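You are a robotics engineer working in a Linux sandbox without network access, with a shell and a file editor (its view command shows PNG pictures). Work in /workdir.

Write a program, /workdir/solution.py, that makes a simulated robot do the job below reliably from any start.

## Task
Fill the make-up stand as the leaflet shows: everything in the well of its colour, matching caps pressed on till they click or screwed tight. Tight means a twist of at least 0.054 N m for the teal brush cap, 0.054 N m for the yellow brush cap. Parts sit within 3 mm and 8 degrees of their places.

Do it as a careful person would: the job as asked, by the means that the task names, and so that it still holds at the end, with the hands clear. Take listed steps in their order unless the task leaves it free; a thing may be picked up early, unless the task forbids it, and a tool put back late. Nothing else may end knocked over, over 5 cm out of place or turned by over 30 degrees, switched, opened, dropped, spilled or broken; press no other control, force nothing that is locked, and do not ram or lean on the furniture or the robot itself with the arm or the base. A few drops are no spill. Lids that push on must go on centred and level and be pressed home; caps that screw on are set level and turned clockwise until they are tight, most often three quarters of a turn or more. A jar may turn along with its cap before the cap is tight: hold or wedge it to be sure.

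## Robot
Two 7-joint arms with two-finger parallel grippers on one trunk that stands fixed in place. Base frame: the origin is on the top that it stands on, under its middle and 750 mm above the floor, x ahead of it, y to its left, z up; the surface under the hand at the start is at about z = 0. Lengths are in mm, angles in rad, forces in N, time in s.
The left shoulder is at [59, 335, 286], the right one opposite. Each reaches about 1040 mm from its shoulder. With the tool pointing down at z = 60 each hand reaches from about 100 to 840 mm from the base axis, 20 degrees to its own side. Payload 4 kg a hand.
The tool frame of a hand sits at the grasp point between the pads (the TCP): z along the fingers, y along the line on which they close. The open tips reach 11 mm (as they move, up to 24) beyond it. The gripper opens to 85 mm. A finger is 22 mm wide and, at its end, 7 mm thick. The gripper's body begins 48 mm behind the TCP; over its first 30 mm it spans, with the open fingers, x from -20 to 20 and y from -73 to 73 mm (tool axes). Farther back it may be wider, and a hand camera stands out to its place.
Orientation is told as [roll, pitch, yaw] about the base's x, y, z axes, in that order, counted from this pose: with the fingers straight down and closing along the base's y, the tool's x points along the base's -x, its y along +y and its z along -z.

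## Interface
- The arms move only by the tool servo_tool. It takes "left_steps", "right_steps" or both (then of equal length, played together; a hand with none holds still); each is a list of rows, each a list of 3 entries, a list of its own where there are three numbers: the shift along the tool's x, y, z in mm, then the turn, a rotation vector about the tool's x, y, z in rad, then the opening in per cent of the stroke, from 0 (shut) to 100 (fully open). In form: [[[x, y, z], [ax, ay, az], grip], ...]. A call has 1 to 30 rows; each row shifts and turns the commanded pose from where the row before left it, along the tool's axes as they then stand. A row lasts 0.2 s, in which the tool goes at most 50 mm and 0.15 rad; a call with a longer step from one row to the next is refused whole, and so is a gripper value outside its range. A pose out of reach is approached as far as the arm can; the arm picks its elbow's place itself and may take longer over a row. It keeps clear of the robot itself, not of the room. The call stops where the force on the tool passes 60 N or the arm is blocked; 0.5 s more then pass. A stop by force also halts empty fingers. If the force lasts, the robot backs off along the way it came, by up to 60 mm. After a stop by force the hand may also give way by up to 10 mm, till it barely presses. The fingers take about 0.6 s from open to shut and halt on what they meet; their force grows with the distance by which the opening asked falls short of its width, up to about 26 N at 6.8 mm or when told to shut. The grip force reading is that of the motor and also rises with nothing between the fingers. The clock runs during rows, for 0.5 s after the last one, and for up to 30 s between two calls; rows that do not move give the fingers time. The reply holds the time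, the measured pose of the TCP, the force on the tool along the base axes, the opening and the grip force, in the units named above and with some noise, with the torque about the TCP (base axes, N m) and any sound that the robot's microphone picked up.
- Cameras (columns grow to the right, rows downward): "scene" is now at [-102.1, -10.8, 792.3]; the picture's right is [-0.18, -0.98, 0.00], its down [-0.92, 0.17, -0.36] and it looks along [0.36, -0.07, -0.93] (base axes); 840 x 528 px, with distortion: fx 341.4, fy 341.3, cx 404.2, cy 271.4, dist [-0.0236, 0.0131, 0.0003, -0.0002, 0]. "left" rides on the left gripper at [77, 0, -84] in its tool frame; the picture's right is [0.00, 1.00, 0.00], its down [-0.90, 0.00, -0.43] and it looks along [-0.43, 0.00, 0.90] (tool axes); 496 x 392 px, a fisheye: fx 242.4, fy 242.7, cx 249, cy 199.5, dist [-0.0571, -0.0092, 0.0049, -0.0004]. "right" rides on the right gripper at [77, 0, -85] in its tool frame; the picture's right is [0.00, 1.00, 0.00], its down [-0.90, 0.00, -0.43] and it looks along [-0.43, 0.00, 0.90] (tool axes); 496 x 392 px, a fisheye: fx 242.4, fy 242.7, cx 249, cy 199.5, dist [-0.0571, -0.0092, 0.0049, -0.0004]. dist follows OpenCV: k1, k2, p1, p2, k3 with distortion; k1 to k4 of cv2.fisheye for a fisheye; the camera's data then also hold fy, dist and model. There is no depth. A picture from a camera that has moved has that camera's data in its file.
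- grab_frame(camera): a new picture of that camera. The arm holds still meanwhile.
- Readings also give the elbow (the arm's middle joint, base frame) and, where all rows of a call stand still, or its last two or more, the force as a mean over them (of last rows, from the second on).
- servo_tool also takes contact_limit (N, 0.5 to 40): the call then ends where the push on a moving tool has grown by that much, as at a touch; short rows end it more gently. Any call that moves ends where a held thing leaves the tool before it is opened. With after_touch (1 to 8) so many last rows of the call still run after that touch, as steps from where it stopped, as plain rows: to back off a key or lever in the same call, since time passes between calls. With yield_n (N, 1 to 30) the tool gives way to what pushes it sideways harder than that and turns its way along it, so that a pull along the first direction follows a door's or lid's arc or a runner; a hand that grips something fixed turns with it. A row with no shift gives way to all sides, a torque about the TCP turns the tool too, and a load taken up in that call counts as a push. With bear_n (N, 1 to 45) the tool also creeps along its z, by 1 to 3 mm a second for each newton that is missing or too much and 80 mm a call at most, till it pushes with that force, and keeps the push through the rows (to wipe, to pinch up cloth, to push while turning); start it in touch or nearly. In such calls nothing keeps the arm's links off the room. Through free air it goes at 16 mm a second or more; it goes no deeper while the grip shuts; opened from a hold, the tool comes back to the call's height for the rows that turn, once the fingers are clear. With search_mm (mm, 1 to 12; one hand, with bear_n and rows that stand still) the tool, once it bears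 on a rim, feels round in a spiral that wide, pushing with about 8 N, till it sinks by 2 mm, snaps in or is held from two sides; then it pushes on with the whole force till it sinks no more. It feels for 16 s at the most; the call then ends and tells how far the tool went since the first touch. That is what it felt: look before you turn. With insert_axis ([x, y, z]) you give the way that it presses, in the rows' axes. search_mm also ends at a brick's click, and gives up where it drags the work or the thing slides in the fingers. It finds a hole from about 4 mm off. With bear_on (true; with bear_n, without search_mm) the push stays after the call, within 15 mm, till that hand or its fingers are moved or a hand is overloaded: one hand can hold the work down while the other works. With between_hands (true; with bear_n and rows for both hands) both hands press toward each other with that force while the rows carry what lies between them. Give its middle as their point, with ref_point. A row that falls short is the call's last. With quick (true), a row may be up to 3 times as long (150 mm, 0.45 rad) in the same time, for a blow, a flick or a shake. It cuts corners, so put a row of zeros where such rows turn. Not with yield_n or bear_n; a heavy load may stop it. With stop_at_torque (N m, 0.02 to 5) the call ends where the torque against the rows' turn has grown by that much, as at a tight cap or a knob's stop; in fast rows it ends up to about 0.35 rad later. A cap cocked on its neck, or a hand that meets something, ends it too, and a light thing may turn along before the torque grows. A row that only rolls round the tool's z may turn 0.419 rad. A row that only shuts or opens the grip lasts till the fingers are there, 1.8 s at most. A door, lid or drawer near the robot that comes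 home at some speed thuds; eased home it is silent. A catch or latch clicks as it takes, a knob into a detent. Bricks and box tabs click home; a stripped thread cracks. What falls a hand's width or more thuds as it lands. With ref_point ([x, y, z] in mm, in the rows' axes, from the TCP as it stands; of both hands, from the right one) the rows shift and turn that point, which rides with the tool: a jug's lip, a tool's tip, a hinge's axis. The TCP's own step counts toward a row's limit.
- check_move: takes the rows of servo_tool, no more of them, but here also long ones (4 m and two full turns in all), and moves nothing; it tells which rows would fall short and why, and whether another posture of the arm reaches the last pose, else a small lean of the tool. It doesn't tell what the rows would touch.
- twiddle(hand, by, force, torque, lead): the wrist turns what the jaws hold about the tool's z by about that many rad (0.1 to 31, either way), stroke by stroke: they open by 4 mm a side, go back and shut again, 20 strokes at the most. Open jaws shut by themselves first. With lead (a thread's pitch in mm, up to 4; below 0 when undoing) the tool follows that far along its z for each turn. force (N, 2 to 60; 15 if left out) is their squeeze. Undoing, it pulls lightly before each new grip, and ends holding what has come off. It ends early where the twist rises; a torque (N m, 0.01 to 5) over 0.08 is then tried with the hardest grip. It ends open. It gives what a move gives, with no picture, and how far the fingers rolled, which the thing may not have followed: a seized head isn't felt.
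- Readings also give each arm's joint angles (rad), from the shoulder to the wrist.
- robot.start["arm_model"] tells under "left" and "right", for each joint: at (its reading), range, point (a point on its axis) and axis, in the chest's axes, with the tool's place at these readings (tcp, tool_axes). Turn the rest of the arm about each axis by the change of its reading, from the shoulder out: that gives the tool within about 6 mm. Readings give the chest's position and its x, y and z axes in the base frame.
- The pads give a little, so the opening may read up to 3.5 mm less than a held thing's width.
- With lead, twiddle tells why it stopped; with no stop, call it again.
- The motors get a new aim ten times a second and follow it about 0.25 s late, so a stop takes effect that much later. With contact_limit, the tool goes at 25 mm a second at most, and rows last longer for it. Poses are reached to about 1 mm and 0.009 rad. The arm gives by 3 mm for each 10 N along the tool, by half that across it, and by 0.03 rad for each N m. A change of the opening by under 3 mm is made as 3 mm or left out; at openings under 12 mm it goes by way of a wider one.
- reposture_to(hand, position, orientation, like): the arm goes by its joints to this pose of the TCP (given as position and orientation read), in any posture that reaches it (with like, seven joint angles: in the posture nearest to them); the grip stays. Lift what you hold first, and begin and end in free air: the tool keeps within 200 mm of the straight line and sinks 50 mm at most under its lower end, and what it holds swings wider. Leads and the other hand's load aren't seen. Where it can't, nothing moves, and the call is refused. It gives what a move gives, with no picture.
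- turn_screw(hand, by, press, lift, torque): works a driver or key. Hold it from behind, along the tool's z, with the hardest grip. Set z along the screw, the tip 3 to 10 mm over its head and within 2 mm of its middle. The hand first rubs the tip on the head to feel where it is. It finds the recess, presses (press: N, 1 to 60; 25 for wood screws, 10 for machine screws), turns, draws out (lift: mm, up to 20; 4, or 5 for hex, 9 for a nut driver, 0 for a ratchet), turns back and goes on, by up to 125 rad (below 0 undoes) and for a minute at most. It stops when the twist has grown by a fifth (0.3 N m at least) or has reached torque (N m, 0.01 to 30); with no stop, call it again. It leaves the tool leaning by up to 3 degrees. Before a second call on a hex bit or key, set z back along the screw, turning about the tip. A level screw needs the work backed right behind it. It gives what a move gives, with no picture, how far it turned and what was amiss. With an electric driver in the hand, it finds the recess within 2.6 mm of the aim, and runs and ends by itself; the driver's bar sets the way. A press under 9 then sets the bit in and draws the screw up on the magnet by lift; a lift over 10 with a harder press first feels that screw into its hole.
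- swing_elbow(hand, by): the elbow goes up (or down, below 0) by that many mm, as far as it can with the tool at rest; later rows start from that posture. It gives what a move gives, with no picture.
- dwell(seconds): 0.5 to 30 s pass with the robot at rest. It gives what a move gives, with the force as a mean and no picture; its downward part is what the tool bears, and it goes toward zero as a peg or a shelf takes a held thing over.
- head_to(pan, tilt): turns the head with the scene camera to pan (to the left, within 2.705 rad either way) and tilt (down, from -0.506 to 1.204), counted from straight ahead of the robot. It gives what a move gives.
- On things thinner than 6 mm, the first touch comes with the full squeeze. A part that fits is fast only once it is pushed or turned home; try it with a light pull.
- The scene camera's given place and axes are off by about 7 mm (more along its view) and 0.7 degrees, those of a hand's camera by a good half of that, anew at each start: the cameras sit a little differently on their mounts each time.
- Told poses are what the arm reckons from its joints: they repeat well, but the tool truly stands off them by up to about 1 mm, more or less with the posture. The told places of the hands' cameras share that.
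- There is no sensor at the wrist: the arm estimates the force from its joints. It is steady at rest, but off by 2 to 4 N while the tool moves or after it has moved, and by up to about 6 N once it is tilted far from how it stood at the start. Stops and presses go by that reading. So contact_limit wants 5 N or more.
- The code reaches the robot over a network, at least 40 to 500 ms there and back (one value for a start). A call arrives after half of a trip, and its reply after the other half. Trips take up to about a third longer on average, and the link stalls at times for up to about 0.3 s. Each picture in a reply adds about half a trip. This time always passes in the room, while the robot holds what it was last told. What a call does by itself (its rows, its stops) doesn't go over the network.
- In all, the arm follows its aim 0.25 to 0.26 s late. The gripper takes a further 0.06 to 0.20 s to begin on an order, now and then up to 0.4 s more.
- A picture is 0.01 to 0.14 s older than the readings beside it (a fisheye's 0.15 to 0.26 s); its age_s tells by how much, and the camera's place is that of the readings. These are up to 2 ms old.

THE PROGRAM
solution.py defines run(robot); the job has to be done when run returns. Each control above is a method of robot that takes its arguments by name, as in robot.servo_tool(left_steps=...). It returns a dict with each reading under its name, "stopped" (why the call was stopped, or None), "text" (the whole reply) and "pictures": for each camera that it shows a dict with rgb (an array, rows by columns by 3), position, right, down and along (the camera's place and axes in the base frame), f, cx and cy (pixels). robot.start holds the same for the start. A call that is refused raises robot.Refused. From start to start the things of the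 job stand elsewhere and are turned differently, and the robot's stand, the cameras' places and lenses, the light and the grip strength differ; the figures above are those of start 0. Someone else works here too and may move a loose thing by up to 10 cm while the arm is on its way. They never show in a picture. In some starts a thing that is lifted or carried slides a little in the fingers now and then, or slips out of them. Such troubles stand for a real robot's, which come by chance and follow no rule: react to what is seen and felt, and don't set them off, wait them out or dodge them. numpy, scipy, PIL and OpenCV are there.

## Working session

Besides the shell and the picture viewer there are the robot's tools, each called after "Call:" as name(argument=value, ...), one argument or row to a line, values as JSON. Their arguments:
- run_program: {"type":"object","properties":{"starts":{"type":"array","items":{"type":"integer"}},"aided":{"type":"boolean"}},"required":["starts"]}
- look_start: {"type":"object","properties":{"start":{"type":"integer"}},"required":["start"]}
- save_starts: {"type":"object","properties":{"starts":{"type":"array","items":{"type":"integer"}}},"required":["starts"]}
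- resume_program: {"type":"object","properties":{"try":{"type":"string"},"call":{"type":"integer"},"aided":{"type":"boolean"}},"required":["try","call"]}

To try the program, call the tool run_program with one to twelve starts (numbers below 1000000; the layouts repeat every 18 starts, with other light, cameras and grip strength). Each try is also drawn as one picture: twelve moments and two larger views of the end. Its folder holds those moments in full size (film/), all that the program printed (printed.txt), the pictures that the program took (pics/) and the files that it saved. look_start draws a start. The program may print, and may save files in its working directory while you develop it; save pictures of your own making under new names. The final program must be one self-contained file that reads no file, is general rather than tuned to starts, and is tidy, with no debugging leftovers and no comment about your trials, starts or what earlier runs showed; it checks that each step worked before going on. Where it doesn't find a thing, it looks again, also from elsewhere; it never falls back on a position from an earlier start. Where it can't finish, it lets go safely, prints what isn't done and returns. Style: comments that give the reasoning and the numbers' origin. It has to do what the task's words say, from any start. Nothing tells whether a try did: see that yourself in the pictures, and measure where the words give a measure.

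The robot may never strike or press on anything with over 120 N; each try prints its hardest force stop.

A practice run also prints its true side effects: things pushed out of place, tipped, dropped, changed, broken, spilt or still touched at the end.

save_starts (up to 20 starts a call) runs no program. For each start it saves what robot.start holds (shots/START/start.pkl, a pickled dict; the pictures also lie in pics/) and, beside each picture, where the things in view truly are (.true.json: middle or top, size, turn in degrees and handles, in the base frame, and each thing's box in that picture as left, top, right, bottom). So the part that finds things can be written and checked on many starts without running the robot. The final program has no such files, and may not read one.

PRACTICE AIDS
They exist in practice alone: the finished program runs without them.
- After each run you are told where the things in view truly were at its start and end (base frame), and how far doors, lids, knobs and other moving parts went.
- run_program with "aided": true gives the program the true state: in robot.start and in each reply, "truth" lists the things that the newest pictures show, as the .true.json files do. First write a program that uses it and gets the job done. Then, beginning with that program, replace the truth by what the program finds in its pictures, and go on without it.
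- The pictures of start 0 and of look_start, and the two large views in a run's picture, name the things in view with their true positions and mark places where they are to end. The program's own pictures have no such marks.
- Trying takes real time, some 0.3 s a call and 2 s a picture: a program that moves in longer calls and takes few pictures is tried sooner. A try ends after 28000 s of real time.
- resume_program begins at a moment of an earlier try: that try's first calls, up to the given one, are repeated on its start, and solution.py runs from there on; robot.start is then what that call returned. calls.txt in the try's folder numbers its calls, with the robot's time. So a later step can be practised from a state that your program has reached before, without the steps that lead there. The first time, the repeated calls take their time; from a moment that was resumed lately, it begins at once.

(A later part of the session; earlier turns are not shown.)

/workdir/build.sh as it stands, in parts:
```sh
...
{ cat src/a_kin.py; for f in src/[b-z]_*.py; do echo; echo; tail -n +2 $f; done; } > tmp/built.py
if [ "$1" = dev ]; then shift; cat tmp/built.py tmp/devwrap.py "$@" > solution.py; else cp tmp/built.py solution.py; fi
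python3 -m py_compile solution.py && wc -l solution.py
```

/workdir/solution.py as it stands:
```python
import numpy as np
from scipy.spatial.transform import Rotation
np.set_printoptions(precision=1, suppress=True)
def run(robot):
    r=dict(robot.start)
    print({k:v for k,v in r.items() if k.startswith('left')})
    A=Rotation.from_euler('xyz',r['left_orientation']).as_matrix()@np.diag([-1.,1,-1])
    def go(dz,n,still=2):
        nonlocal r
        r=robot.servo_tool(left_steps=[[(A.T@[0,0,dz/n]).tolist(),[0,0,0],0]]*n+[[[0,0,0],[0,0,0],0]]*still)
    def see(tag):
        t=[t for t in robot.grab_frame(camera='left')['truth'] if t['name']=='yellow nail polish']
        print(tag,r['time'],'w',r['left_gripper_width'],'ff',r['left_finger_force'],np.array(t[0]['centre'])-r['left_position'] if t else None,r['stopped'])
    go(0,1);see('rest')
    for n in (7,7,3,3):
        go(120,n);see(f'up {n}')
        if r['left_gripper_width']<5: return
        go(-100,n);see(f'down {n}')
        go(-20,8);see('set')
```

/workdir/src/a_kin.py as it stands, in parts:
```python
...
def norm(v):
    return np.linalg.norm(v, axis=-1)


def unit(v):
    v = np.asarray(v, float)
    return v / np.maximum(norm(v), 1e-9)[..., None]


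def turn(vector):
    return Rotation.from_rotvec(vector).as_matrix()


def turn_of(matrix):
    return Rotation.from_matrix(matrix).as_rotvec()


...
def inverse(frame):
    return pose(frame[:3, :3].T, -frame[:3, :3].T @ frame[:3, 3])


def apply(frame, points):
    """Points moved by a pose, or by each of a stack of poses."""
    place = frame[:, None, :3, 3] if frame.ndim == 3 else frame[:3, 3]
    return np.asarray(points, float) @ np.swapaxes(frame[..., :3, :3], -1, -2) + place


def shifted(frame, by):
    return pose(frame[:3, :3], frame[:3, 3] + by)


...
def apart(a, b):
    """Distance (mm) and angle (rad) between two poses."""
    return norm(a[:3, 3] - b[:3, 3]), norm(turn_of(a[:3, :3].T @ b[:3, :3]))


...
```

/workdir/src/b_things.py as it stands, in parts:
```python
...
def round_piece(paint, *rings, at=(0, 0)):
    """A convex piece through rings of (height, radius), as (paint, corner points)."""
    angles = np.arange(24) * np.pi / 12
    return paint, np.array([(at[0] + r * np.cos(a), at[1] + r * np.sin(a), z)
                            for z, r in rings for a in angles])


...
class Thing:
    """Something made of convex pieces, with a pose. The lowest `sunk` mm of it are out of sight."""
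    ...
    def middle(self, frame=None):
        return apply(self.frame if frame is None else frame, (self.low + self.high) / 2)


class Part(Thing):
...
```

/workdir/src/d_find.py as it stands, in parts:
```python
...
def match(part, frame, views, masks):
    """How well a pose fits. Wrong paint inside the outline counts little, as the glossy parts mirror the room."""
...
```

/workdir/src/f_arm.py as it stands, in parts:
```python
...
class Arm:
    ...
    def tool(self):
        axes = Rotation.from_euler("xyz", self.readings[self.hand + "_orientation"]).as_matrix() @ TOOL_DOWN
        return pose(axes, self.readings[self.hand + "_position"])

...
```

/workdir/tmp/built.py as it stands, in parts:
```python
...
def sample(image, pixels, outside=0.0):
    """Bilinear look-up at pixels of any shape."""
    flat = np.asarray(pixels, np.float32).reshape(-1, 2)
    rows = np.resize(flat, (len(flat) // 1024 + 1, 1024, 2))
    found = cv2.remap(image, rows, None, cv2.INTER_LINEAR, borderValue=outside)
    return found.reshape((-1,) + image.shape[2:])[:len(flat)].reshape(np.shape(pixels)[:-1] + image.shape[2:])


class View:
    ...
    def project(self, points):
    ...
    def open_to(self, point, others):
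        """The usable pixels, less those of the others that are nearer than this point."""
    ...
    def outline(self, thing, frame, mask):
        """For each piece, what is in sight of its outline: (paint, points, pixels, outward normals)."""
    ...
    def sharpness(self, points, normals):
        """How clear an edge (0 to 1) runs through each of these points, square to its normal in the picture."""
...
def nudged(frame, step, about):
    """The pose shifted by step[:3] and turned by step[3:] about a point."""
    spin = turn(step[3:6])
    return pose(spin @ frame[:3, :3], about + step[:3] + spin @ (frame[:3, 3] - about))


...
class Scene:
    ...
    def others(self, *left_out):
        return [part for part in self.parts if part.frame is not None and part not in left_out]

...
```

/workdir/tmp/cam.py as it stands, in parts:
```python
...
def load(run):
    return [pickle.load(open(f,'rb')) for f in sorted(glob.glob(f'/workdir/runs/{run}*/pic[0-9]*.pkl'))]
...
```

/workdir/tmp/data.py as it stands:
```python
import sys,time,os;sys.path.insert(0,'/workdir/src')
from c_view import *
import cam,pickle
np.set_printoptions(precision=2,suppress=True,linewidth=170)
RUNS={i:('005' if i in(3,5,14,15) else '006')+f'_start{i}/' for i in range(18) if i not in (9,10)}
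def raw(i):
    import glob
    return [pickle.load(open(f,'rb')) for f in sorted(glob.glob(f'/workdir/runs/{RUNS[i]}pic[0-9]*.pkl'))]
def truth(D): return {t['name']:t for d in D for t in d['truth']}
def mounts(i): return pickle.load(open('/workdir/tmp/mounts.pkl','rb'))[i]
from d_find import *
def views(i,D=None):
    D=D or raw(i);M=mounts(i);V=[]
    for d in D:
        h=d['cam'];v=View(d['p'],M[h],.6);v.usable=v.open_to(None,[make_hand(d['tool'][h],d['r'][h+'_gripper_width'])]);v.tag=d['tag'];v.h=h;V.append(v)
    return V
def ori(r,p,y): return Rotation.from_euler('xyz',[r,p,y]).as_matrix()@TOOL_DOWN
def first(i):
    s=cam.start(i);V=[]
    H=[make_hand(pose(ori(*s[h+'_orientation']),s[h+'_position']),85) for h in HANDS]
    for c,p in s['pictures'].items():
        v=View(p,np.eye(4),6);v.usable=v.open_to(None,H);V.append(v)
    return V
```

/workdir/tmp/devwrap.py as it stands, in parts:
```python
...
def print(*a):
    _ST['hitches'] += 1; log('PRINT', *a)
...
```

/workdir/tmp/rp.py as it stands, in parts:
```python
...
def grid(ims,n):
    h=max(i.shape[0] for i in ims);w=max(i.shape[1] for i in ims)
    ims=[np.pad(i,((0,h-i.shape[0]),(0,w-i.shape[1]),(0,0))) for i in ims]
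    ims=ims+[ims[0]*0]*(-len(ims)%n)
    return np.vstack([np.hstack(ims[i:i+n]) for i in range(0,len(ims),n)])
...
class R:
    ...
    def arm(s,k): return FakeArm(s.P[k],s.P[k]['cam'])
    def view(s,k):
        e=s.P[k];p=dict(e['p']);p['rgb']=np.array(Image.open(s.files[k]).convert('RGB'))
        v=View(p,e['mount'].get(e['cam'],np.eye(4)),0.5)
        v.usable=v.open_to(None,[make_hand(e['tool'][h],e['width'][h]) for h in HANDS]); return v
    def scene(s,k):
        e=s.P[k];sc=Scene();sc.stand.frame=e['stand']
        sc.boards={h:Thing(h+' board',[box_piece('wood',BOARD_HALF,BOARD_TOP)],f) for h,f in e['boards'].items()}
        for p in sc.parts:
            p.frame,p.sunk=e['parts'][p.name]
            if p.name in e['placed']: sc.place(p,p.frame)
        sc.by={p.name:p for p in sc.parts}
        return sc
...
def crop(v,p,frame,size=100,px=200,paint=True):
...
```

Call:
resume_program(
  try="017_start7",
  call=110,
  aided=true,
)

```text
start 7: the program ran to its end; ended at 278 s after 4 calls; force stops 0; side effects: none; picture: runs/018_start7/film.png
truly, at the start (base frame, mm): make-up stand middle [288.0, 6.0, 15.0], turned -87.0 degrees; pink lipstick middle [357.0, 256.0, 44.0], turned 45.0 degrees; red lipstick middle [164.0, 324.0, 9.0], turned -90.0 degrees; purple lipstick middle [370.0, 332.0, 44.0], turned 88.0 degrees; orange lipstick middle [265.0, 252.0, 44.0], turned 126.0 degrees; teal nail polish middle [204.0, 234.0, 33.0], turned 77.0 degrees; yellow nail polish middle [332.0, 199.0, 33.0], turned -107.0 degrees; blue blusher brush middle [385.0, 210.0, 65.0], turned 90.0 degrees; pink lipstick cap middle [329.0, -356.0, 30.0], turned 107.0 degrees; red lipstick cap middle [409.0, -322.0, 30.0], turned 86.0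 degrees; purple lipstick cap middle [328.0, -136.0, 10.0], turned -4.0 degrees; orange lipstick cap middle [366.0, -318.0, 30.0], turned 103.0 degrees; teal brush cap middle [234.0, -237.0, 18.0], turned 138.0 degrees; yellow brush cap middle [221.0, -170.0, 18.0], turned 59.0 degrees; make-up stand parts board middle [310.0, 240.0, 16.0], turned -90.0 degrees; cream trolley middle [488.0, 525.0, 382.0], turned -90.0 degrees
truly, at the end (base frame, mm): make-up stand middle [288.0, 6.0, 15.0], turned -87.0 degrees; pink lipstick middle [357.0, 256.0, 44.0], turned 45.0 degrees; red lipstick middle [164.0, 324.0, 9.0], turned -90.0 degrees; purple lipstick middle [370.0, 332.0, 44.0], turned 88.0 degrees; orange lipstick middle [265.0, 252.0, 44.0], turned 126.0 degrees; teal nail polish middle [204.0, 234.0, 33.0], turned 77.0 degrees; yellow nail polish middle [321.0, 147.0, 22.0], turned 76.0 degrees; blue blusher brush middle [385.0, 210.0, 65.0], turned 90.0 degrees; pink lipstick cap middle [329.0, -356.0, 30.0], turned 107.0 degrees; purple lipstick cap middle [328.0, -136.0, 10.0], turned -4.0 degrees; orange lipstick cap middle [366.0, -318.0, 30.0], turned 103.0 degrees; teal brush cap middle [225.0, -232.0, 18.0], turned 144.0 degrees; yellow brush cap middle [221.0, -170.0, 18.0], turned 59.0 degrees; make-up stand parts board middle [310.0, 240.0, 16.0], turned -90.0 degrees; make-up stand fittings board middle [310.0, -260.0, 17.0], turned -90.0 degrees; trolley castor middle [307.0, 433.0, 28.0], turned to 0.0 degrees (shut 0.0, open 360.0)
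truly, parts that move: trolley castor turns from 0 (shut) to 360 (open) degrees: 0 at the start, 0 to 0 on the way, 0 at the end; top white drawer unit drawer slides from 0 (shut) to 475 (open) mm: 0 at the start, 0 to 0 on the way, 0 at the end
{'left_position': [330.8, 196.0, 51.7], 'left_orientation': [-0.003, 0.213, -1.873], 'left_wrist_force': [1.6, -1.8, 1.0], 'left_mean force': [1.68, -1.68, 0.88], 'left_torque': [0.04, 0.1, 0.04], 'left_gripper_width': 28.1, 'left_finger_force': 44.2, 'left_joint angles': [0.656, 0.527, -0.003, 2.262, 0.452, 0.473, -2.346], 'left_elbow': [230.9, 205.0, 649.1], "left joints allow a turn about the tool's z of": [6.283, -2.443]}
rest 275.8 w 28.1 ff 43.8 [  1.3   2.9 -18.7] None
up 7 277.9 w 0.0 ff 34.9 [  -9.2  -48.7 -146. ] stopped in row 7 (left hand): the held thing left the tool; the commanded pose is now the measured one
```

```bash
cd /workdir && python3 - <<'EOF'
s=open('solution.py').read()
s=s[:s.index("    for n in (7,7,3,3)")]+'''    for dz in (3,3,4,5,5,10,10,10,10,10,10,10,15,15,15,15):
        go(dz,3);see(f'up {r["left_position"][2]}')
        if r['left_gripper_width']<5: return
'''
open('solution.py','w').write(s.replace("    print({k:v for k,v in r.items() if k.startswith('left')})\n",""))
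EOF
```

```text
(no output)
```

Call:
resume_program(
  try="017_start7",
  call=110,
  aided=true,
)

```text
start 7: the program ran to its end; ended at 304 s after 34 calls; force stops 0; side effects: vanity yellow is still touched; picture: runs/019_start7/film.png
truly, at the start (base frame, mm): make-up stand middle [288.0, 6.0, 15.0], turned -87.0 degrees; pink lipstick middle [357.0, 256.0, 44.0], turned 45.0 degrees; red lipstick middle [164.0, 324.0, 9.0], turned -90.0 degrees; purple lipstick middle [370.0, 332.0, 44.0], turned 88.0 degrees; orange lipstick middle [265.0, 252.0, 44.0], turned 126.0 degrees; teal nail polish middle [204.0, 234.0, 33.0], turned 77.0 degrees; yellow nail polish middle [332.0, 199.0, 33.0], turned -107.0 degrees; blue blusher brush middle [385.0, 210.0, 65.0], turned 90.0 degrees; pink lipstick cap middle [329.0, -356.0, 30.0], turned 107.0 degrees; red lipstick cap middle [409.0, -322.0, 30.0], turned 86.0 degrees; purple lipstick cap middle [328.0, -136.0, 10.0], turned -4.0 degrees; orange lipstick cap middle [366.0, -318.0, 30.0], turned 103.0 degrees; teal brush cap middle [234.0, -237.0, 18.0], turned 138.0 degrees; yellow brush cap middle [221.0, -170.0, 18.0], turned 59.0 degrees; make-up stand parts board middle [310.0, 240.0, 16.0], turned -90.0 degrees; cream trolley middle [488.0, 525.0, 382.0], turned -90.0 degrees
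truly, at the end (base frame, mm): make-up stand middle [288.0, 6.0, 15.0], turned -87.0 degrees; pink lipstick middle [357.0, 256.0, 44.0], turned 45.0 degrees; red lipstick middle [164.0, 324.0, 9.0], turned -90.0 degrees; purple lipstick middle [370.0, 332.0, 44.0], turned 88.0 degrees; orange lipstick middle [265.0, 252.0, 44.0], turned 126.0 degrees; teal nail polish middle [204.0, 234.0, 33.0], turned 77.0 degrees; yellow nail polish middle [332.0, 200.0, 184.0], turned -107.0 degrees; blue blusher brush middle [385.0, 210.0, 65.0], turned 90.0 degrees; pink lipstick cap middle [329.0, -356.0, 30.0], turned 107.0 degrees; purple lipstick cap middle [328.0, -136.0, 10.0], turned -4.0 degrees; orange lipstick cap middle [366.0, -318.0, 30.0], turned 103.0 degrees; teal brush cap middle [225.0, -232.0, 18.0], turned 144.0 degrees; yellow brush cap middle [221.0, -170.0, 18.0], turned 59.0 degrees; make-up stand parts board middle [310.0, 240.0, 16.0], turned -90.0 degrees; make-up stand fittings board middle [310.0, -260.0, 17.0], turned -90.0 degrees; trolley castor middle [307.0, 433.0, 28.0], turned to 0.0 degrees (shut 0.0, open 360.0)
truly, parts that move: trolley castor turns from 0 (shut) to 360 (open) degrees: 0 at the start, 0 to 0 on the way, 0 at the end
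rest 275.8 w 28.1 ff 43.8 [  1.3   2.9 -18.7] None
up 54.9 277.6 w 28.1 ff 43.4 [  0.8   2.7 -18.9] None
up 58.1 279.3 w 28.1 ff 44.0 [  1.1   3.5 -19.1] None
up 61.9 281.1 w 28.1 ff 43.5 [  0.1   3.1 -18.9] None
up 66.9 282.9 w 28.1 ff 43.2 [  1.1   3.  -18.9] None
up 72.0 284.7 w 28.1 ff 44.1 [  1.4   3.6 -19. ] None
up 81.5 286.4 w 28.1 ff 44.0 [  1.4   2.6 -18.5] None
up 92.1 288.2 w 28.1 ff 44.1 [  0.3   2.7 -19.1] None
up 102.4 290.0 w 28.1 ff 43.5 [  1.2   3.5 -18.4] None
up 112.4 291.8 w 28.1 ff 43.9 [  1.5   2.7 -18.4] None
up 122.5 293.6 w 28.1 ff 43.6 [  0.9   2.9 -18.5] None
up 132.7 295.3 w 28.1 ff 44.1 [  1.1   3.1 -18.7] None
up 142.5 297.1 w 28.1 ff 44.2 [  0.7   3.2 -18.5] None
up 157.7 298.9 w 28.1 ff 43.9 [  1.1   3.8 -18.7] None
up 172.8 300.7 w 28.1 ff 43.7 [  0.8   3.4 -18.8] None
up 187.8 302.5 w 28.1 ff 43.6 [  1.1   3.5 -18.8] None
up 202.9 304.2 w 28.1 ff 43.3 [  1.    3.7 -18.9] None
```

```bash
cd /workdir/tmp; python3 - <<'EOF'
import pickle
from collections import Counter
D=pickle.load(open('inhand.pkl','rb'))
print(Counter((d[0][0],d[0][2].split(' ',1)[1]) for d in D))
EOF
cat > w3.py <<'EOF'
"""build a compact in-hand data set"""
from rp import *
D=pickle.load(open('inhand.pkl','rb'));Rs={};out=[];cnt=Counter()
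for d in D:
    n,_,nm,g,_=d[0];cnt[n,nm]+=1
    if cnt[n,nm]>2 or n=='017_start7': continue
    r=Rs.get(n) or R(n);Rs[n]=r
    p=Part(*nm.split(' ',1));off=np.mean([T for *_,T in d],0)-p.middle(g)
    k0=d[0][1]-1
    out.append(dict(run=n,ks=[k for _,k,*_ in d][:2],name=nm,g=g,off=off,down=-r.arm(k0).tool[2,:3]))
    if norm(off)>2: print(n,nm,off)
print(len(out));pickle.dump(out,open('inhand2.pkl','wb'))
EOF
python3 w3.py
```

```text
Counter({('014_start10', 'lipstick'): 34, ('014_start10', 'lipstick cap'): 8, ('014_start10', 'brush cap'): 6, ('017_start1', 'lipstick cap'): 6, ('017_start8', 'lipstick cap'): 5, ('014_start8', 'brush cap'): 4, ('014_start8', 'lipstick'): 4, ('017_start1', 'lipstick'): 4, ('017_start8', 'brush cap'): 4, ('017_start8', 'lipstick'): 4, ('017_start1', 'brush cap'): 3, ('014_start8', 'nail polish'): 2, ('014_start8', 'lipstick cap'): 2, ('014_start10', 'nail polish'): 2, ('017_start1', 'nail polish'): 2, ('017_start8', 'nail polish'): 2, ('014_start10', 'blusher brush'): 1, ('017_start1', 'blusher brush'): 1, ('017_start8', 'blusher brush'): 1, ('017_start7', 'nail polish'): 1})
014_start8 teal brush cap [1.97 0.13 0.33]
014_start8 teal brush cap [ 2.29 -0.46 -0.36]
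014_start8 yellow brush cap [ 3.69 -0.5  -6.12]
014_start8 yellow brush cap [ 2.85 -0.45 -0.74]
014_start10 red lipstick cap [-0.68  0.68 -2.57]
014_start10 pink lipstick cap [-0.06 -0.62 -2.25]
014_start10 blue blusher brush [-2.95  0.09 -1.09]
017_start1 yellow brush cap [ 1.35 -0.29 -1.54]
017_start1 pink lipstick cap [ 0.97  0.14 -2.5 ]
017_start1 red lipstick cap [ 1.82  0.31 -2.51]
017_start8 teal nail polish [-1.29 -0.31  2.57]
017_start8 yellow brush cap [ 2.41 -0.2  -0.78]
63
```

```bash
cd /workdir/tmp && cat > w4.py <<'EOF'
from rp import *
import multiprocessing as mp,time
cv2.setNumThreads(1)
OPT=dict(a=0.5,keep=0.85,pd=0.003,pt=0.25,bias=2.5);OPT.update({k:float(v) for k,v in (a.split('=') for a in sys.argv[1:] if '=' in a)})
WIDE = np.array(list(product((0, 10, 20), np.arange(-24, 25, 3), np.radians((-30, -15, 0, 15, 30)))))
FINE = np.array(list(product(np.arange(-8, 8.1, 1.0), np.arange(-4, 4.1, 0.4), np.radians(np.arange(-9, 10, 3)))))
def shifts(part, held, trials):
    sight = unit(part.middle(held) - CAMERA)
    return trials[..., :2] @ [sight, np.cross(EY, sight)]
def slid(part, held, trial):
    return nudged(held, np.append(shifts(part, held, trial), trial[2] * EY), part.middle(held))
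def clarity(part, held, tool, view):
    middle, total, count = part.middle(held), 0, 0
    for paint, points, _, normals in view.outline(part, tool @ held, view.usable):
        moved = apply(tool, (apply(inverse(tool), points) - middle) @ turn(np.outer(FINE[:, 2], -EY)) + (middle + shifts(part, held, FINE))[:, None])
        px = view.project(moved)
        inside, outside = (sample(view.paints[paint], px + s * normals) for s in (-2.5, 2.5))
        total = total + (view.sharpness(moved, normals) * (OPT['a'] + (1 - OPT['a']) * (inside - outside))).sum(1); count += len(points)
    return total / max(count, 60) + np.zeros(len(FINE))
def follow(part, gripped, tool, view, mask):
    scores = clarity(part, gripped, tool, view)
    options = [(scores[(abs(FINE) < (2.1, 0.9, 0.01)).all(1)].max() / OPT['keep'], gripped)]
    rough = [slid(part, gripped, trial) for trial in WIDE]
    gains = np.array([match(part, tool @ held, [view], [mask]).gain for held in rough])
    for held in [gripped] + [rough[k] for k in np.argsort(-gains)[:3]]:
        for _ in range(2):
            scores = clarity(part, held, tool, view)
            away = norm(part.middle(held) + shifts(part, held, FINE) - part.middle(gripped))
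            turned = abs(turn_of(held[:3, :3] @ gripped[:3, :3].T)[1] + FINE[:, 2])
            scores *= 1 - OPT['pd'] * away - OPT['pt'] * turned
            held = slid(part, held, FINE[np.argmax(scores)])
        options.append((scores.max(), held))
    s, held = max(options, key=lambda o: o[0])
    return held, options[0][0] * OPT['keep'] / max(o[0] for o in options[1:])
def err(p,h,t):
    d=inverse(t)@h;e=apply(d,(0,0,0));return np.array([e[0] if abs(e[0])>abs(e[1]) else e[1],e[2],np.degrees(apart(h,t)[1]),(p.middle(h)-p.middle(t))@unit(p.middle(t)-CAMERA)])
Rs={}
def one(i):
    d=DATA[i];r=Rs.get(d['run']) or R(d['run']);Rs.clear();Rs[d['run']]=r;rng=np.random.default_rng(i);out=[]
    p=Part(*d['name'].split(' ',1));true=shifted(d['g'],d['off']*(1,0,1))
    for k in d['ks']:
        v=r.view(k);sc=r.scene(k);tool=r.arm(k).tool
        tw=[q for q in sc.others() if q.colour==p.colour and q.name!=p.name]+[Thing('dot',[round_piece(p.colour,(STAND_TOP,DOT_RADIUS+1),at=WELLS[p.colour][2])],sc.stand.frame)]
        mask=v.open_to(None,tw);t0=time.time()
        h,ratio=follow(p,d['g'],tool,v,mask);dt=time.time()-t0
        s=rng.uniform(3,22);a=np.radians(rng.uniform(-20,20))*(rng.random()<.4)
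        g=nudged(true,np.append(-s*unit(d['down']*(1,0,1)),a*EY),p.middle(true))
        h2,ratio2=follow(p,g,tool,v,mask)
        out.append((i,k,d['name'],h is d['g'],ratio,err(p,h,true),s,np.degrees(a),h2 is g,ratio2,err(p,h2,true),dt))
    return out
DATA=pickle.load(open('inhand2.pkl','rb'))
if __name__=='__main__':
    with mp.Pool(2) as P: O=[o for x in P.map(one,range(len(DATA)),8) for o in x]
    for i,k,nm,same,ra,e,s,a,same2,ra2,e2,dt in O:
        if not same: print('FALSE',i,k,nm,f'{ra:.2f}',e)
    for i,k,nm,same,ra,e,s,a,same2,ra2,e2,dt in O:
        if (abs(e2[:3])>(3,6,8)).any(): print('BAD',i,k,nm,f's {s:.0f} a {a:.0f} same {same2} {ra2:.2f}',e2)
    for kind in STEPS:
        E=np.array([o[10] for o in O if o[2].endswith(kind)]);print(kind,len(E),'med',np.median(abs(E),0),'p90',np.percentile(abs(E),90,axis=0),'depth bias',np.median(E[:,3]).round(1))
    print(np.mean([o[-1] for o in O]))
EOF
time python3 w4.py
```

```text
FALSE 5 69 yellow brush cap 0.81 [-2.48 -7.77  3.    8.28]
FALSE 5 70 yellow brush cap 0.68 [-1.83 -5.88  3.    6.28]
FALSE 25 231 red lipstick cap 0.80 [-3.89  2.36  0.    4.43]
FALSE 26 236 red lipstick cap 0.42 [-0.11 -2.74  0.    2.72]
FALSE 28 260 orange lipstick cap 0.74 [ 2.94 -3.66  0.    4.69]
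FALSE 30 495 blue blusher brush 0.78 [0.02 0.61 0.   0.03]
FALSE 30 496 blue blusher brush 0.79 [0.04 0.6  0.   0.01]
FALSE 35 41 yellow brush cap 0.84 [-14.41 -14.04  15.    17.32]
FALSE 35 42 yellow brush cap 0.77 [-16.68 -22.33  12.    25.93]
FALSE 62 104 blue blusher brush 0.60 [-0.77  4.24  0.   -4.27]
FALSE 62 105 blue blusher brush 0.54 [-0.77  4.24  0.   -4.27]
BAD 2 48 teal brush cap s 8 a -0 same False 0.56 [-3.21 -3.62  0.    4.67]
BAD 3 53 teal brush cap s 5 a -0 same False 0.70 [-0.56 -6.9   0.    6.7 ]
BAD 3 54 teal brush cap s 14 a -0 same False 0.27 [-18.65 -13.99  21.    18.98]
BAD 4 64 yellow brush cap s 21 a 0 same False 0.29 [-9.14 -1.2   9.   10.31]
BAD 5 70 yellow brush cap s 8 a -18 same True 0.89 [10.57  0.08 17.84 -2.59]
BAD 6 79 pink lipstick s 10 a 0 same False 0.45 [-9.95 -2.9  15.    2.74]
BAD 7 86 red lipstick s 7 a -0 same False 0.32 [-6.21 -3.9   9.    3.61]
BAD 8 93 purple lipstick s 18 a 15 same False 0.32 [13.4  -1.28 17.8  -0.03]
BAD 11 115 red lipstick cap s 4 a -0 same False 0.41 [ 3.85 -8.09  3.    9.41]
BAD 13 27 yellow nail polish s 19 a 0 same False 0.26 [-3.14 -2.02  0.    3.67]
BAD 14 40 teal brush cap s 19 a -0 same False 0.33 [ -0.99 -11.05  12.    11.41]
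BAD 16 66 yellow brush cap s 14 a -3 same False 0.37 [-3.92 -0.11  3.23  4.32]
BAD 16 67 yellow brush cap s 10 a 5 same False 0.64 [-4.86 -0.21  4.86  5.46]
BAD 17 76 teal brush cap s 19 a -0 same False 0.19 [-5.57 -1.81  0.    5.85]
BAD 17 77 teal brush cap s 10 a -11 same False 0.47 [-4.62 -1.3   0.6   4.85]
BAD 18 104 red lipstick s 11 a 9 same False 0.26 [-6.62 10.02  5.7  13.34]
BAD 24 172 orange lipstick s 13 a 0 same False 0.33 [-5.28 -5.02  9.    5.02]
BAD 25 231 red lipstick cap s 6 a -20 same False 0.65 [-11.05   3.72  16.99   5.25]
BAD 26 236 red lipstick cap s 12 a -11 same False 0.07 [ -0.39 -14.99   4.62  15.22]
BAD 27 254 pink lipstick cap s 9 a 0 same False 0.39 [  1.73 -12.8    3.    13.15]
BAD 28 260 orange lipstick cap s 19 a 0 same False 0.01 [ 3.45 -4.07  0.    5.33]
BAD 31 21 teal nail polish s 12 a 7 same False 0.20 [ 3.47 -4.19  1.1   5.73]
BAD 32 25 yellow nail polish s 6 a 3 same False 0.56 [ 4.04 -6.32  2.89  8.27]
BAD 33 30 teal brush cap s 11 a 0 same False 0.58 [-5.01 -1.69  3.    4.86]
BAD 34 33 teal brush cap s 3 a 15 same False 0.09 [-14.35  -7.37  17.89  11.3 ]
BAD 34 34 teal brush cap s 15 a -0 same False 0.42 [-17.99 -18.92  15.    23.41]
BAD 35 41 yellow brush cap s 9 a -0 same False 0.09 [-14.   -12.21  15.    15.45]
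BAD 35 42 yellow brush cap s 21 a -16 same False 0.21 [12.41 -6.98 34.13  5.37]
BAD 37 54 red lipstick s 16 a 6 same False 0.29 [-0.68 -7.7   9.47  9.63]
BAD 37 55 red lipstick s 16 a -0 same False 0.33 [-5.64 -6.99 15.    8.64]
BAD 38 59 purple lipstick s 12 a -0 same False 0.33 [-3.05 -3.03  0.    4.27]
BAD 38 60 purple lipstick s 15 a 17 same False 0.29 [15.96  0.3  23.3   0.25]
BAD 40 71 pink lipstick cap s 17 a 0 same False 0.25 [-3.93 -1.65  3.    3.21]
BAD 41 80 pink lipstick cap s 21 a 11 same False 0.30 [-1.3  -8.91  1.28  9.09]
BAD 41 81 pink lipstick cap s 19 a 14 same False 0.27 [  0.51 -22.07  10.04  22.64]
BAD 43 90 red lipstick cap s 15 a -18 same False 0.20 [14.74 -9.57 27.25 11.01]
BAD 43 91 red lipstick cap s 19 a 3 same False 0.14 [ -2.33 -15.45   2.51  15.8 ]
BAD 45 108 orange lipstick cap s 18 a 0 same False 0.03 [-3.49 -1.92  0.    3.93]
BAD 46 112 blue blusher brush s 20 a -17 same False 0.37 [-9.21 -4.59  1.09 10.97]
BAD 50 35 teal brush cap s 18 a 0 same False 0.25 [-8.58  1.99 12.    7.09]
BAD 50 36 teal brush cap s 21 a -0 same False 0.35 [-3.58  0.09  0.    3.58]
BAD 52 52 yellow brush cap s 15 a 0 same False 0.14 [-3.14 -9.78  3.   10.4 ]
BAD 52 53 yellow brush cap s 3 a 0 same False 0.77 [-2.44 -6.69  0.    7.12]
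BAD 53 60 pink lipstick s 21 a -0 same False 0.21 [-6.   -3.77  9.    3.57]
BAD 56 76 orange lipstick s 17 a 2 same False 0.22 [-5.43 -3.17  7.77  2.87]
BAD 57 80 pink lipstick cap s 16 a -0 same False 0.14 [-4.56 -4.3   6.    8.13]
BAD 58 86 red lipstick cap s 9 a 15 same False 0.68 [  7.06 -12.98  15.19  18.79]
BAD 58 87 red lipstick cap s 7 a 14 same False 0.69 [  6.7  -11.76  13.83  17.21]
BAD 59 91 purple lipstick cap s 14 a 13 same False 0.09 [-17.43 -13.46  13.04  26.25]
BAD 59 92 purple lipstick cap s 10 a -13 same False 0.14 [-20.77 -14.36   2.45  25.78]
BAD 60 96 orange lipstick cap s 9 a -19 same False 0.07 [ 0.32  3.75 12.91 -6.1 ]
BAD 61 100 orange lipstick cap s 16 a -0 same False 0.02 [ 5.02 -5.76  0.    7.64]
BAD 62 104 blue blusher brush s 15 a 0 same False 0.54 [ 4.19  4.7   3.   -4.57]
BAD 62 105 blue blusher brush s 8 a 0 same True 0.90 [-0.03  8.47  0.   -8.46]
nail polish 16 med [1.84 1.94 0.   2.83] p90 [3.3  3.75 2.61 4.86] depth bias 2.6
brush cap 23 med [4.62 1.99 3.23 5.49] p90 [14.28 11.98 17.88 14.65] depth bias 5.5
lipstick 33 med [1.13 2.9  2.76 3.22] p90 [ 6.54  5.01 13.89  6.04] depth bias 3.2
lipstick cap 29 med [2.33 4.07 2.51 5.33] p90 [11.79 14.49 14.1  19.56] depth bias 5.2
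blusher brush 6 med [2.23 2.7  1.73 4.74] p90 [6.7  6.58 2.92 9.72] depth bias -0.6
1.372560962338314
real	2m35.011s
user	4m53.679s
sys	0m1.748s
```

```bash
cd /workdir/tmp && cat > w5.py <<'EOF'
from rp import *
import multiprocessing as mp,time
cv2.setNumThreads(1)
OPT=dict(a=0.5,keep=0.8,pd=0.006,pt=0.6,inw=0.5,pad=8);OPT.update({k:float(v) for k,v in (a.split('=') for a in sys.argv[1:] if '=' in a)})
def follow(part, gripped, down, tool, view):
    ends = sorted(np.degrees(np.arctan2(d[0], d[2])) for d in (down, -tool[2, :3]))
    ways = np.radians(np.linspace(ends[0] - OPT['pad'], ends[1] + OPT['pad'], 3 + int((ends[1] - ends[0]) / 12)))
    way, far, angle = np.array(list(product(ways, np.arange(-1.5, 30, 0.5), np.radians((-16, -8, -4, 0, 4, 8, 16))))).T
    shifts = far[:, None] * np.column_stack([np.sin(way), 0 * way, np.cos(way)])
    middle, total, count = part.middle(gripped), 0, 0
    for paint, points, _, normals in view.outline(part, tool @ gripped, view.usable):
        moved = apply(tool, (apply(inverse(tool), points) - middle) @ turn(np.outer(angle, -EY)) + (middle + shifts)[:, None])
        px = view.project(moved) - OPT['inw'] * normals
        inside, outside = (sample(view.paints[paint], px + s * normals) for s in (-2.5, 2.5))
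        pr = view.project; view.project = lambda p: px
        total = total + (view.sharpness(moved, normals) * (OPT['a'] + (1 - OPT['a']) * (inside - outside))).sum(1); count += len(points)
        del view.project
    total = total * (1 - OPT['pd'] * far - OPT['pt'] * abs(angle))
    best = np.argmax(total);ratio = total[(far < 1.6) & (angle == 0)].max() / total[best]
    return gripped if ratio > OPT['keep'] else nudged(gripped, np.append(shifts[best], angle[best] * EY), middle), ratio
def err(p,h,t):
    d=inverse(t)@h;e=apply(d,(0,0,0));return np.array([e[0] if abs(e[0])>abs(e[1]) else e[1],e[2],np.degrees(apart(h,t)[1]),(p.middle(h)-p.middle(t))@unit(p.middle(t)-CAMERA)])
Rs={}
def one(i):
    d=DATA[i];r=Rs.get(d['run']) or R(d['run']);Rs.clear();Rs[d['run']]=r;rng=np.random.default_rng(i);out=[]
    p=Part(*d['name'].split(' ',1));true=shifted(d['g'],d['off']*(1,0,1))
    for k in d['ks']:
        v=r.view(k);tool=r.arm(k).tool;t0=time.time()
        h,ratio=follow(p,d['g'],d['down'],tool,v);dt=time.time()-t0
        s=rng.uniform(3,10);a=np.radians(rng.uniform(-6,6))*(rng.random()<.4)
        if k==d['ks'][0] and i%2: s=rng.uniform(14,25);a=np.radians(rng.uniform(-20,20))
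        g=nudged(d['g'],np.append(-s*unit((d['down'] if rng.random()<.6 else -tool[2,:3])*(1,0,1)),a*EY),p.middle(true))
        h2,ratio2=follow(p,g,d['down'],tool,v)
        out.append((i,k,d['name'],h is d['g'],ratio,err(p,h,true),s,np.degrees(a),h2 is g,ratio2,err(p,h2,true),norm(p.middle(h2)-p.middle(g)),dt))
    return out
DATA=pickle.load(open('inhand2.pkl','rb'))
if __name__=='__main__':
    with mp.Pool(2) as P: O=[o for x in P.map(one,range(len(DATA)),8) for o in x]
    for i,k,nm,same,ra,e,s,a,same2,ra2,e2,est,dt in O:
        if not same: print('FALSE',i,k,nm,f'{ra:.2f}',e)
    B=[o for o in O if ((abs(o[10][:3])>(3.5,7,7)).any() if o[6]<12 else o[11]<10)];print('bad',len(B),'of',len(O))
    for i,k,nm,same,ra,e,s,a,same2,ra2,e2,est,dt in B if '-v' in sys.argv else ():
        print('BAD',i,k,nm,f's {s:.0f} a {a:.0f} est {est:.0f} {ra2:.2f}',e2)
    for kind in STEPS:
        E=np.array([o[10] for o in O if o[2].endswith(kind) and o[6]<12]);print(kind,len(E),'med',np.median(abs(E),0),'p90',np.percentile(abs(E),90,axis=0),'depth bias',np.median(E[:,3]).round(1))
    print(np.mean([o[-1] for o in O]))
EOF
time python3 w5.py -v
```

```text
FALSE 28 260 orange lipstick cap 0.74 [ 0.21  0.63  4.   -1.31]
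FALSE 62 104 blue blusher brush 0.71 [ 4.86 -1.54  4.    1.71]
FALSE 62 105 blue blusher brush 0.78 [ 4.93 -2.04  4.    2.21]
bad 11 of 107
BAD 4 64 yellow brush cap s 10 a 0 est 11 0.73 [-7.4  -0.9   8.    8.42]
BAD 16 66 yellow brush cap s 7 a -1 est 0 0.86 [ 6.92  0.72  0.83 -7.05]
BAD 16 67 yellow brush cap s 7 a -0 est 9 0.23 [-4.18  0.3   0.    4.16]
BAD 30 496 blue blusher brush s 8 a 4 est 4 0.78 [ 4.71  1.23  4.41 -0.23]
BAD 35 42 yellow brush cap s 6 a 0 est 16 0.66 [-12.68  -7.83  16.    10.88]
BAD 46 112 blue blusher brush s 9 a -5 est 13 0.79 [-6.92 -2.52  5.07  2.36]
BAD 46 113 blue blusher brush s 10 a -0 est 0 0.90 [-0.12  9.82  0.   -1.7 ]
BAD 50 36 teal brush cap s 5 a 2 est 0 0.88 [ 4.82 -0.97  1.76 -4.58]
BAD 56 76 orange lipstick s 7 a -0 est 9 0.40 [-5.75 -2.53  8.    2.23]
BAD 62 104 blue blusher brush s 7 a 0 est 11 0.63 [ 4.56 -3.8   4.    3.95]
BAD 62 105 blue blusher brush s 8 a 0 est 6 0.66 [ 5.52  1.86  4.   -1.66]
nail polish 12 med [1.01 1.19 0.   1.6 ] p90 [1.34 2.81 2.62 3.01] depth bias -0.7
brush cap 15 med [1.94 1.35 0.83 2.21] p90 [7.21 3.15 6.98 7.87] depth bias 1.3
lipstick 24 med [0.41 0.89 0.   0.84] p90 [1.49 2.72 2.47 2.57] depth bias -0.2
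lipstick cap 19 med [0.92 1.02 0.81 1.15] p90 [1.88 3.07 4.58 3.47] depth bias -0.0
blusher brush 6 med [4.64 2.19 4.   1.68] p90 [6.22 6.81 4.74 3.16] depth bias -0.4
0.06344249092529868
real	0m15.891s
user	0m27.950s
sys	0m0.952s
```

```bash
cd /workdir/tmp && cat > w6.py <<'EOF'
from rp import *
DATA=pickle.load(open('inhand2.pkl','rb'));ims=[]
for i in (30,46,62):
    d=DATA[i];r=R(d['run']);p=Part(*d['name'].split(' ',1));k=d['ks'][0]
    ims.append(crop(r.view(k),p,r.arm(k).tool@d['g'],150,420,False))
    for kk in (k-1,k-2,k-3):
        q=r.scene(kk).by[d['name']]
        if q.frame is not None: ims.append(crop(r.view(kk),q,q.frame,150,420,False));break
r=R('017_start7');q=r.scene(55).by['blue blusher brush'];ims.append(crop(r.view(55),q,q.frame,150,420,False))
for i in (35,):
    d=DATA[i];r=R(d['run']);p=Part(*d['name'].split(' ',1));k=d['ks'][1]
    ims.append(crop(r.view(k),p,r.arm(k).tool@d['g'],80,420,False))
cv2.imwrite('o.png',grid(ims,4))
EOF
python3 w6.py
```

```text
(no output)
```

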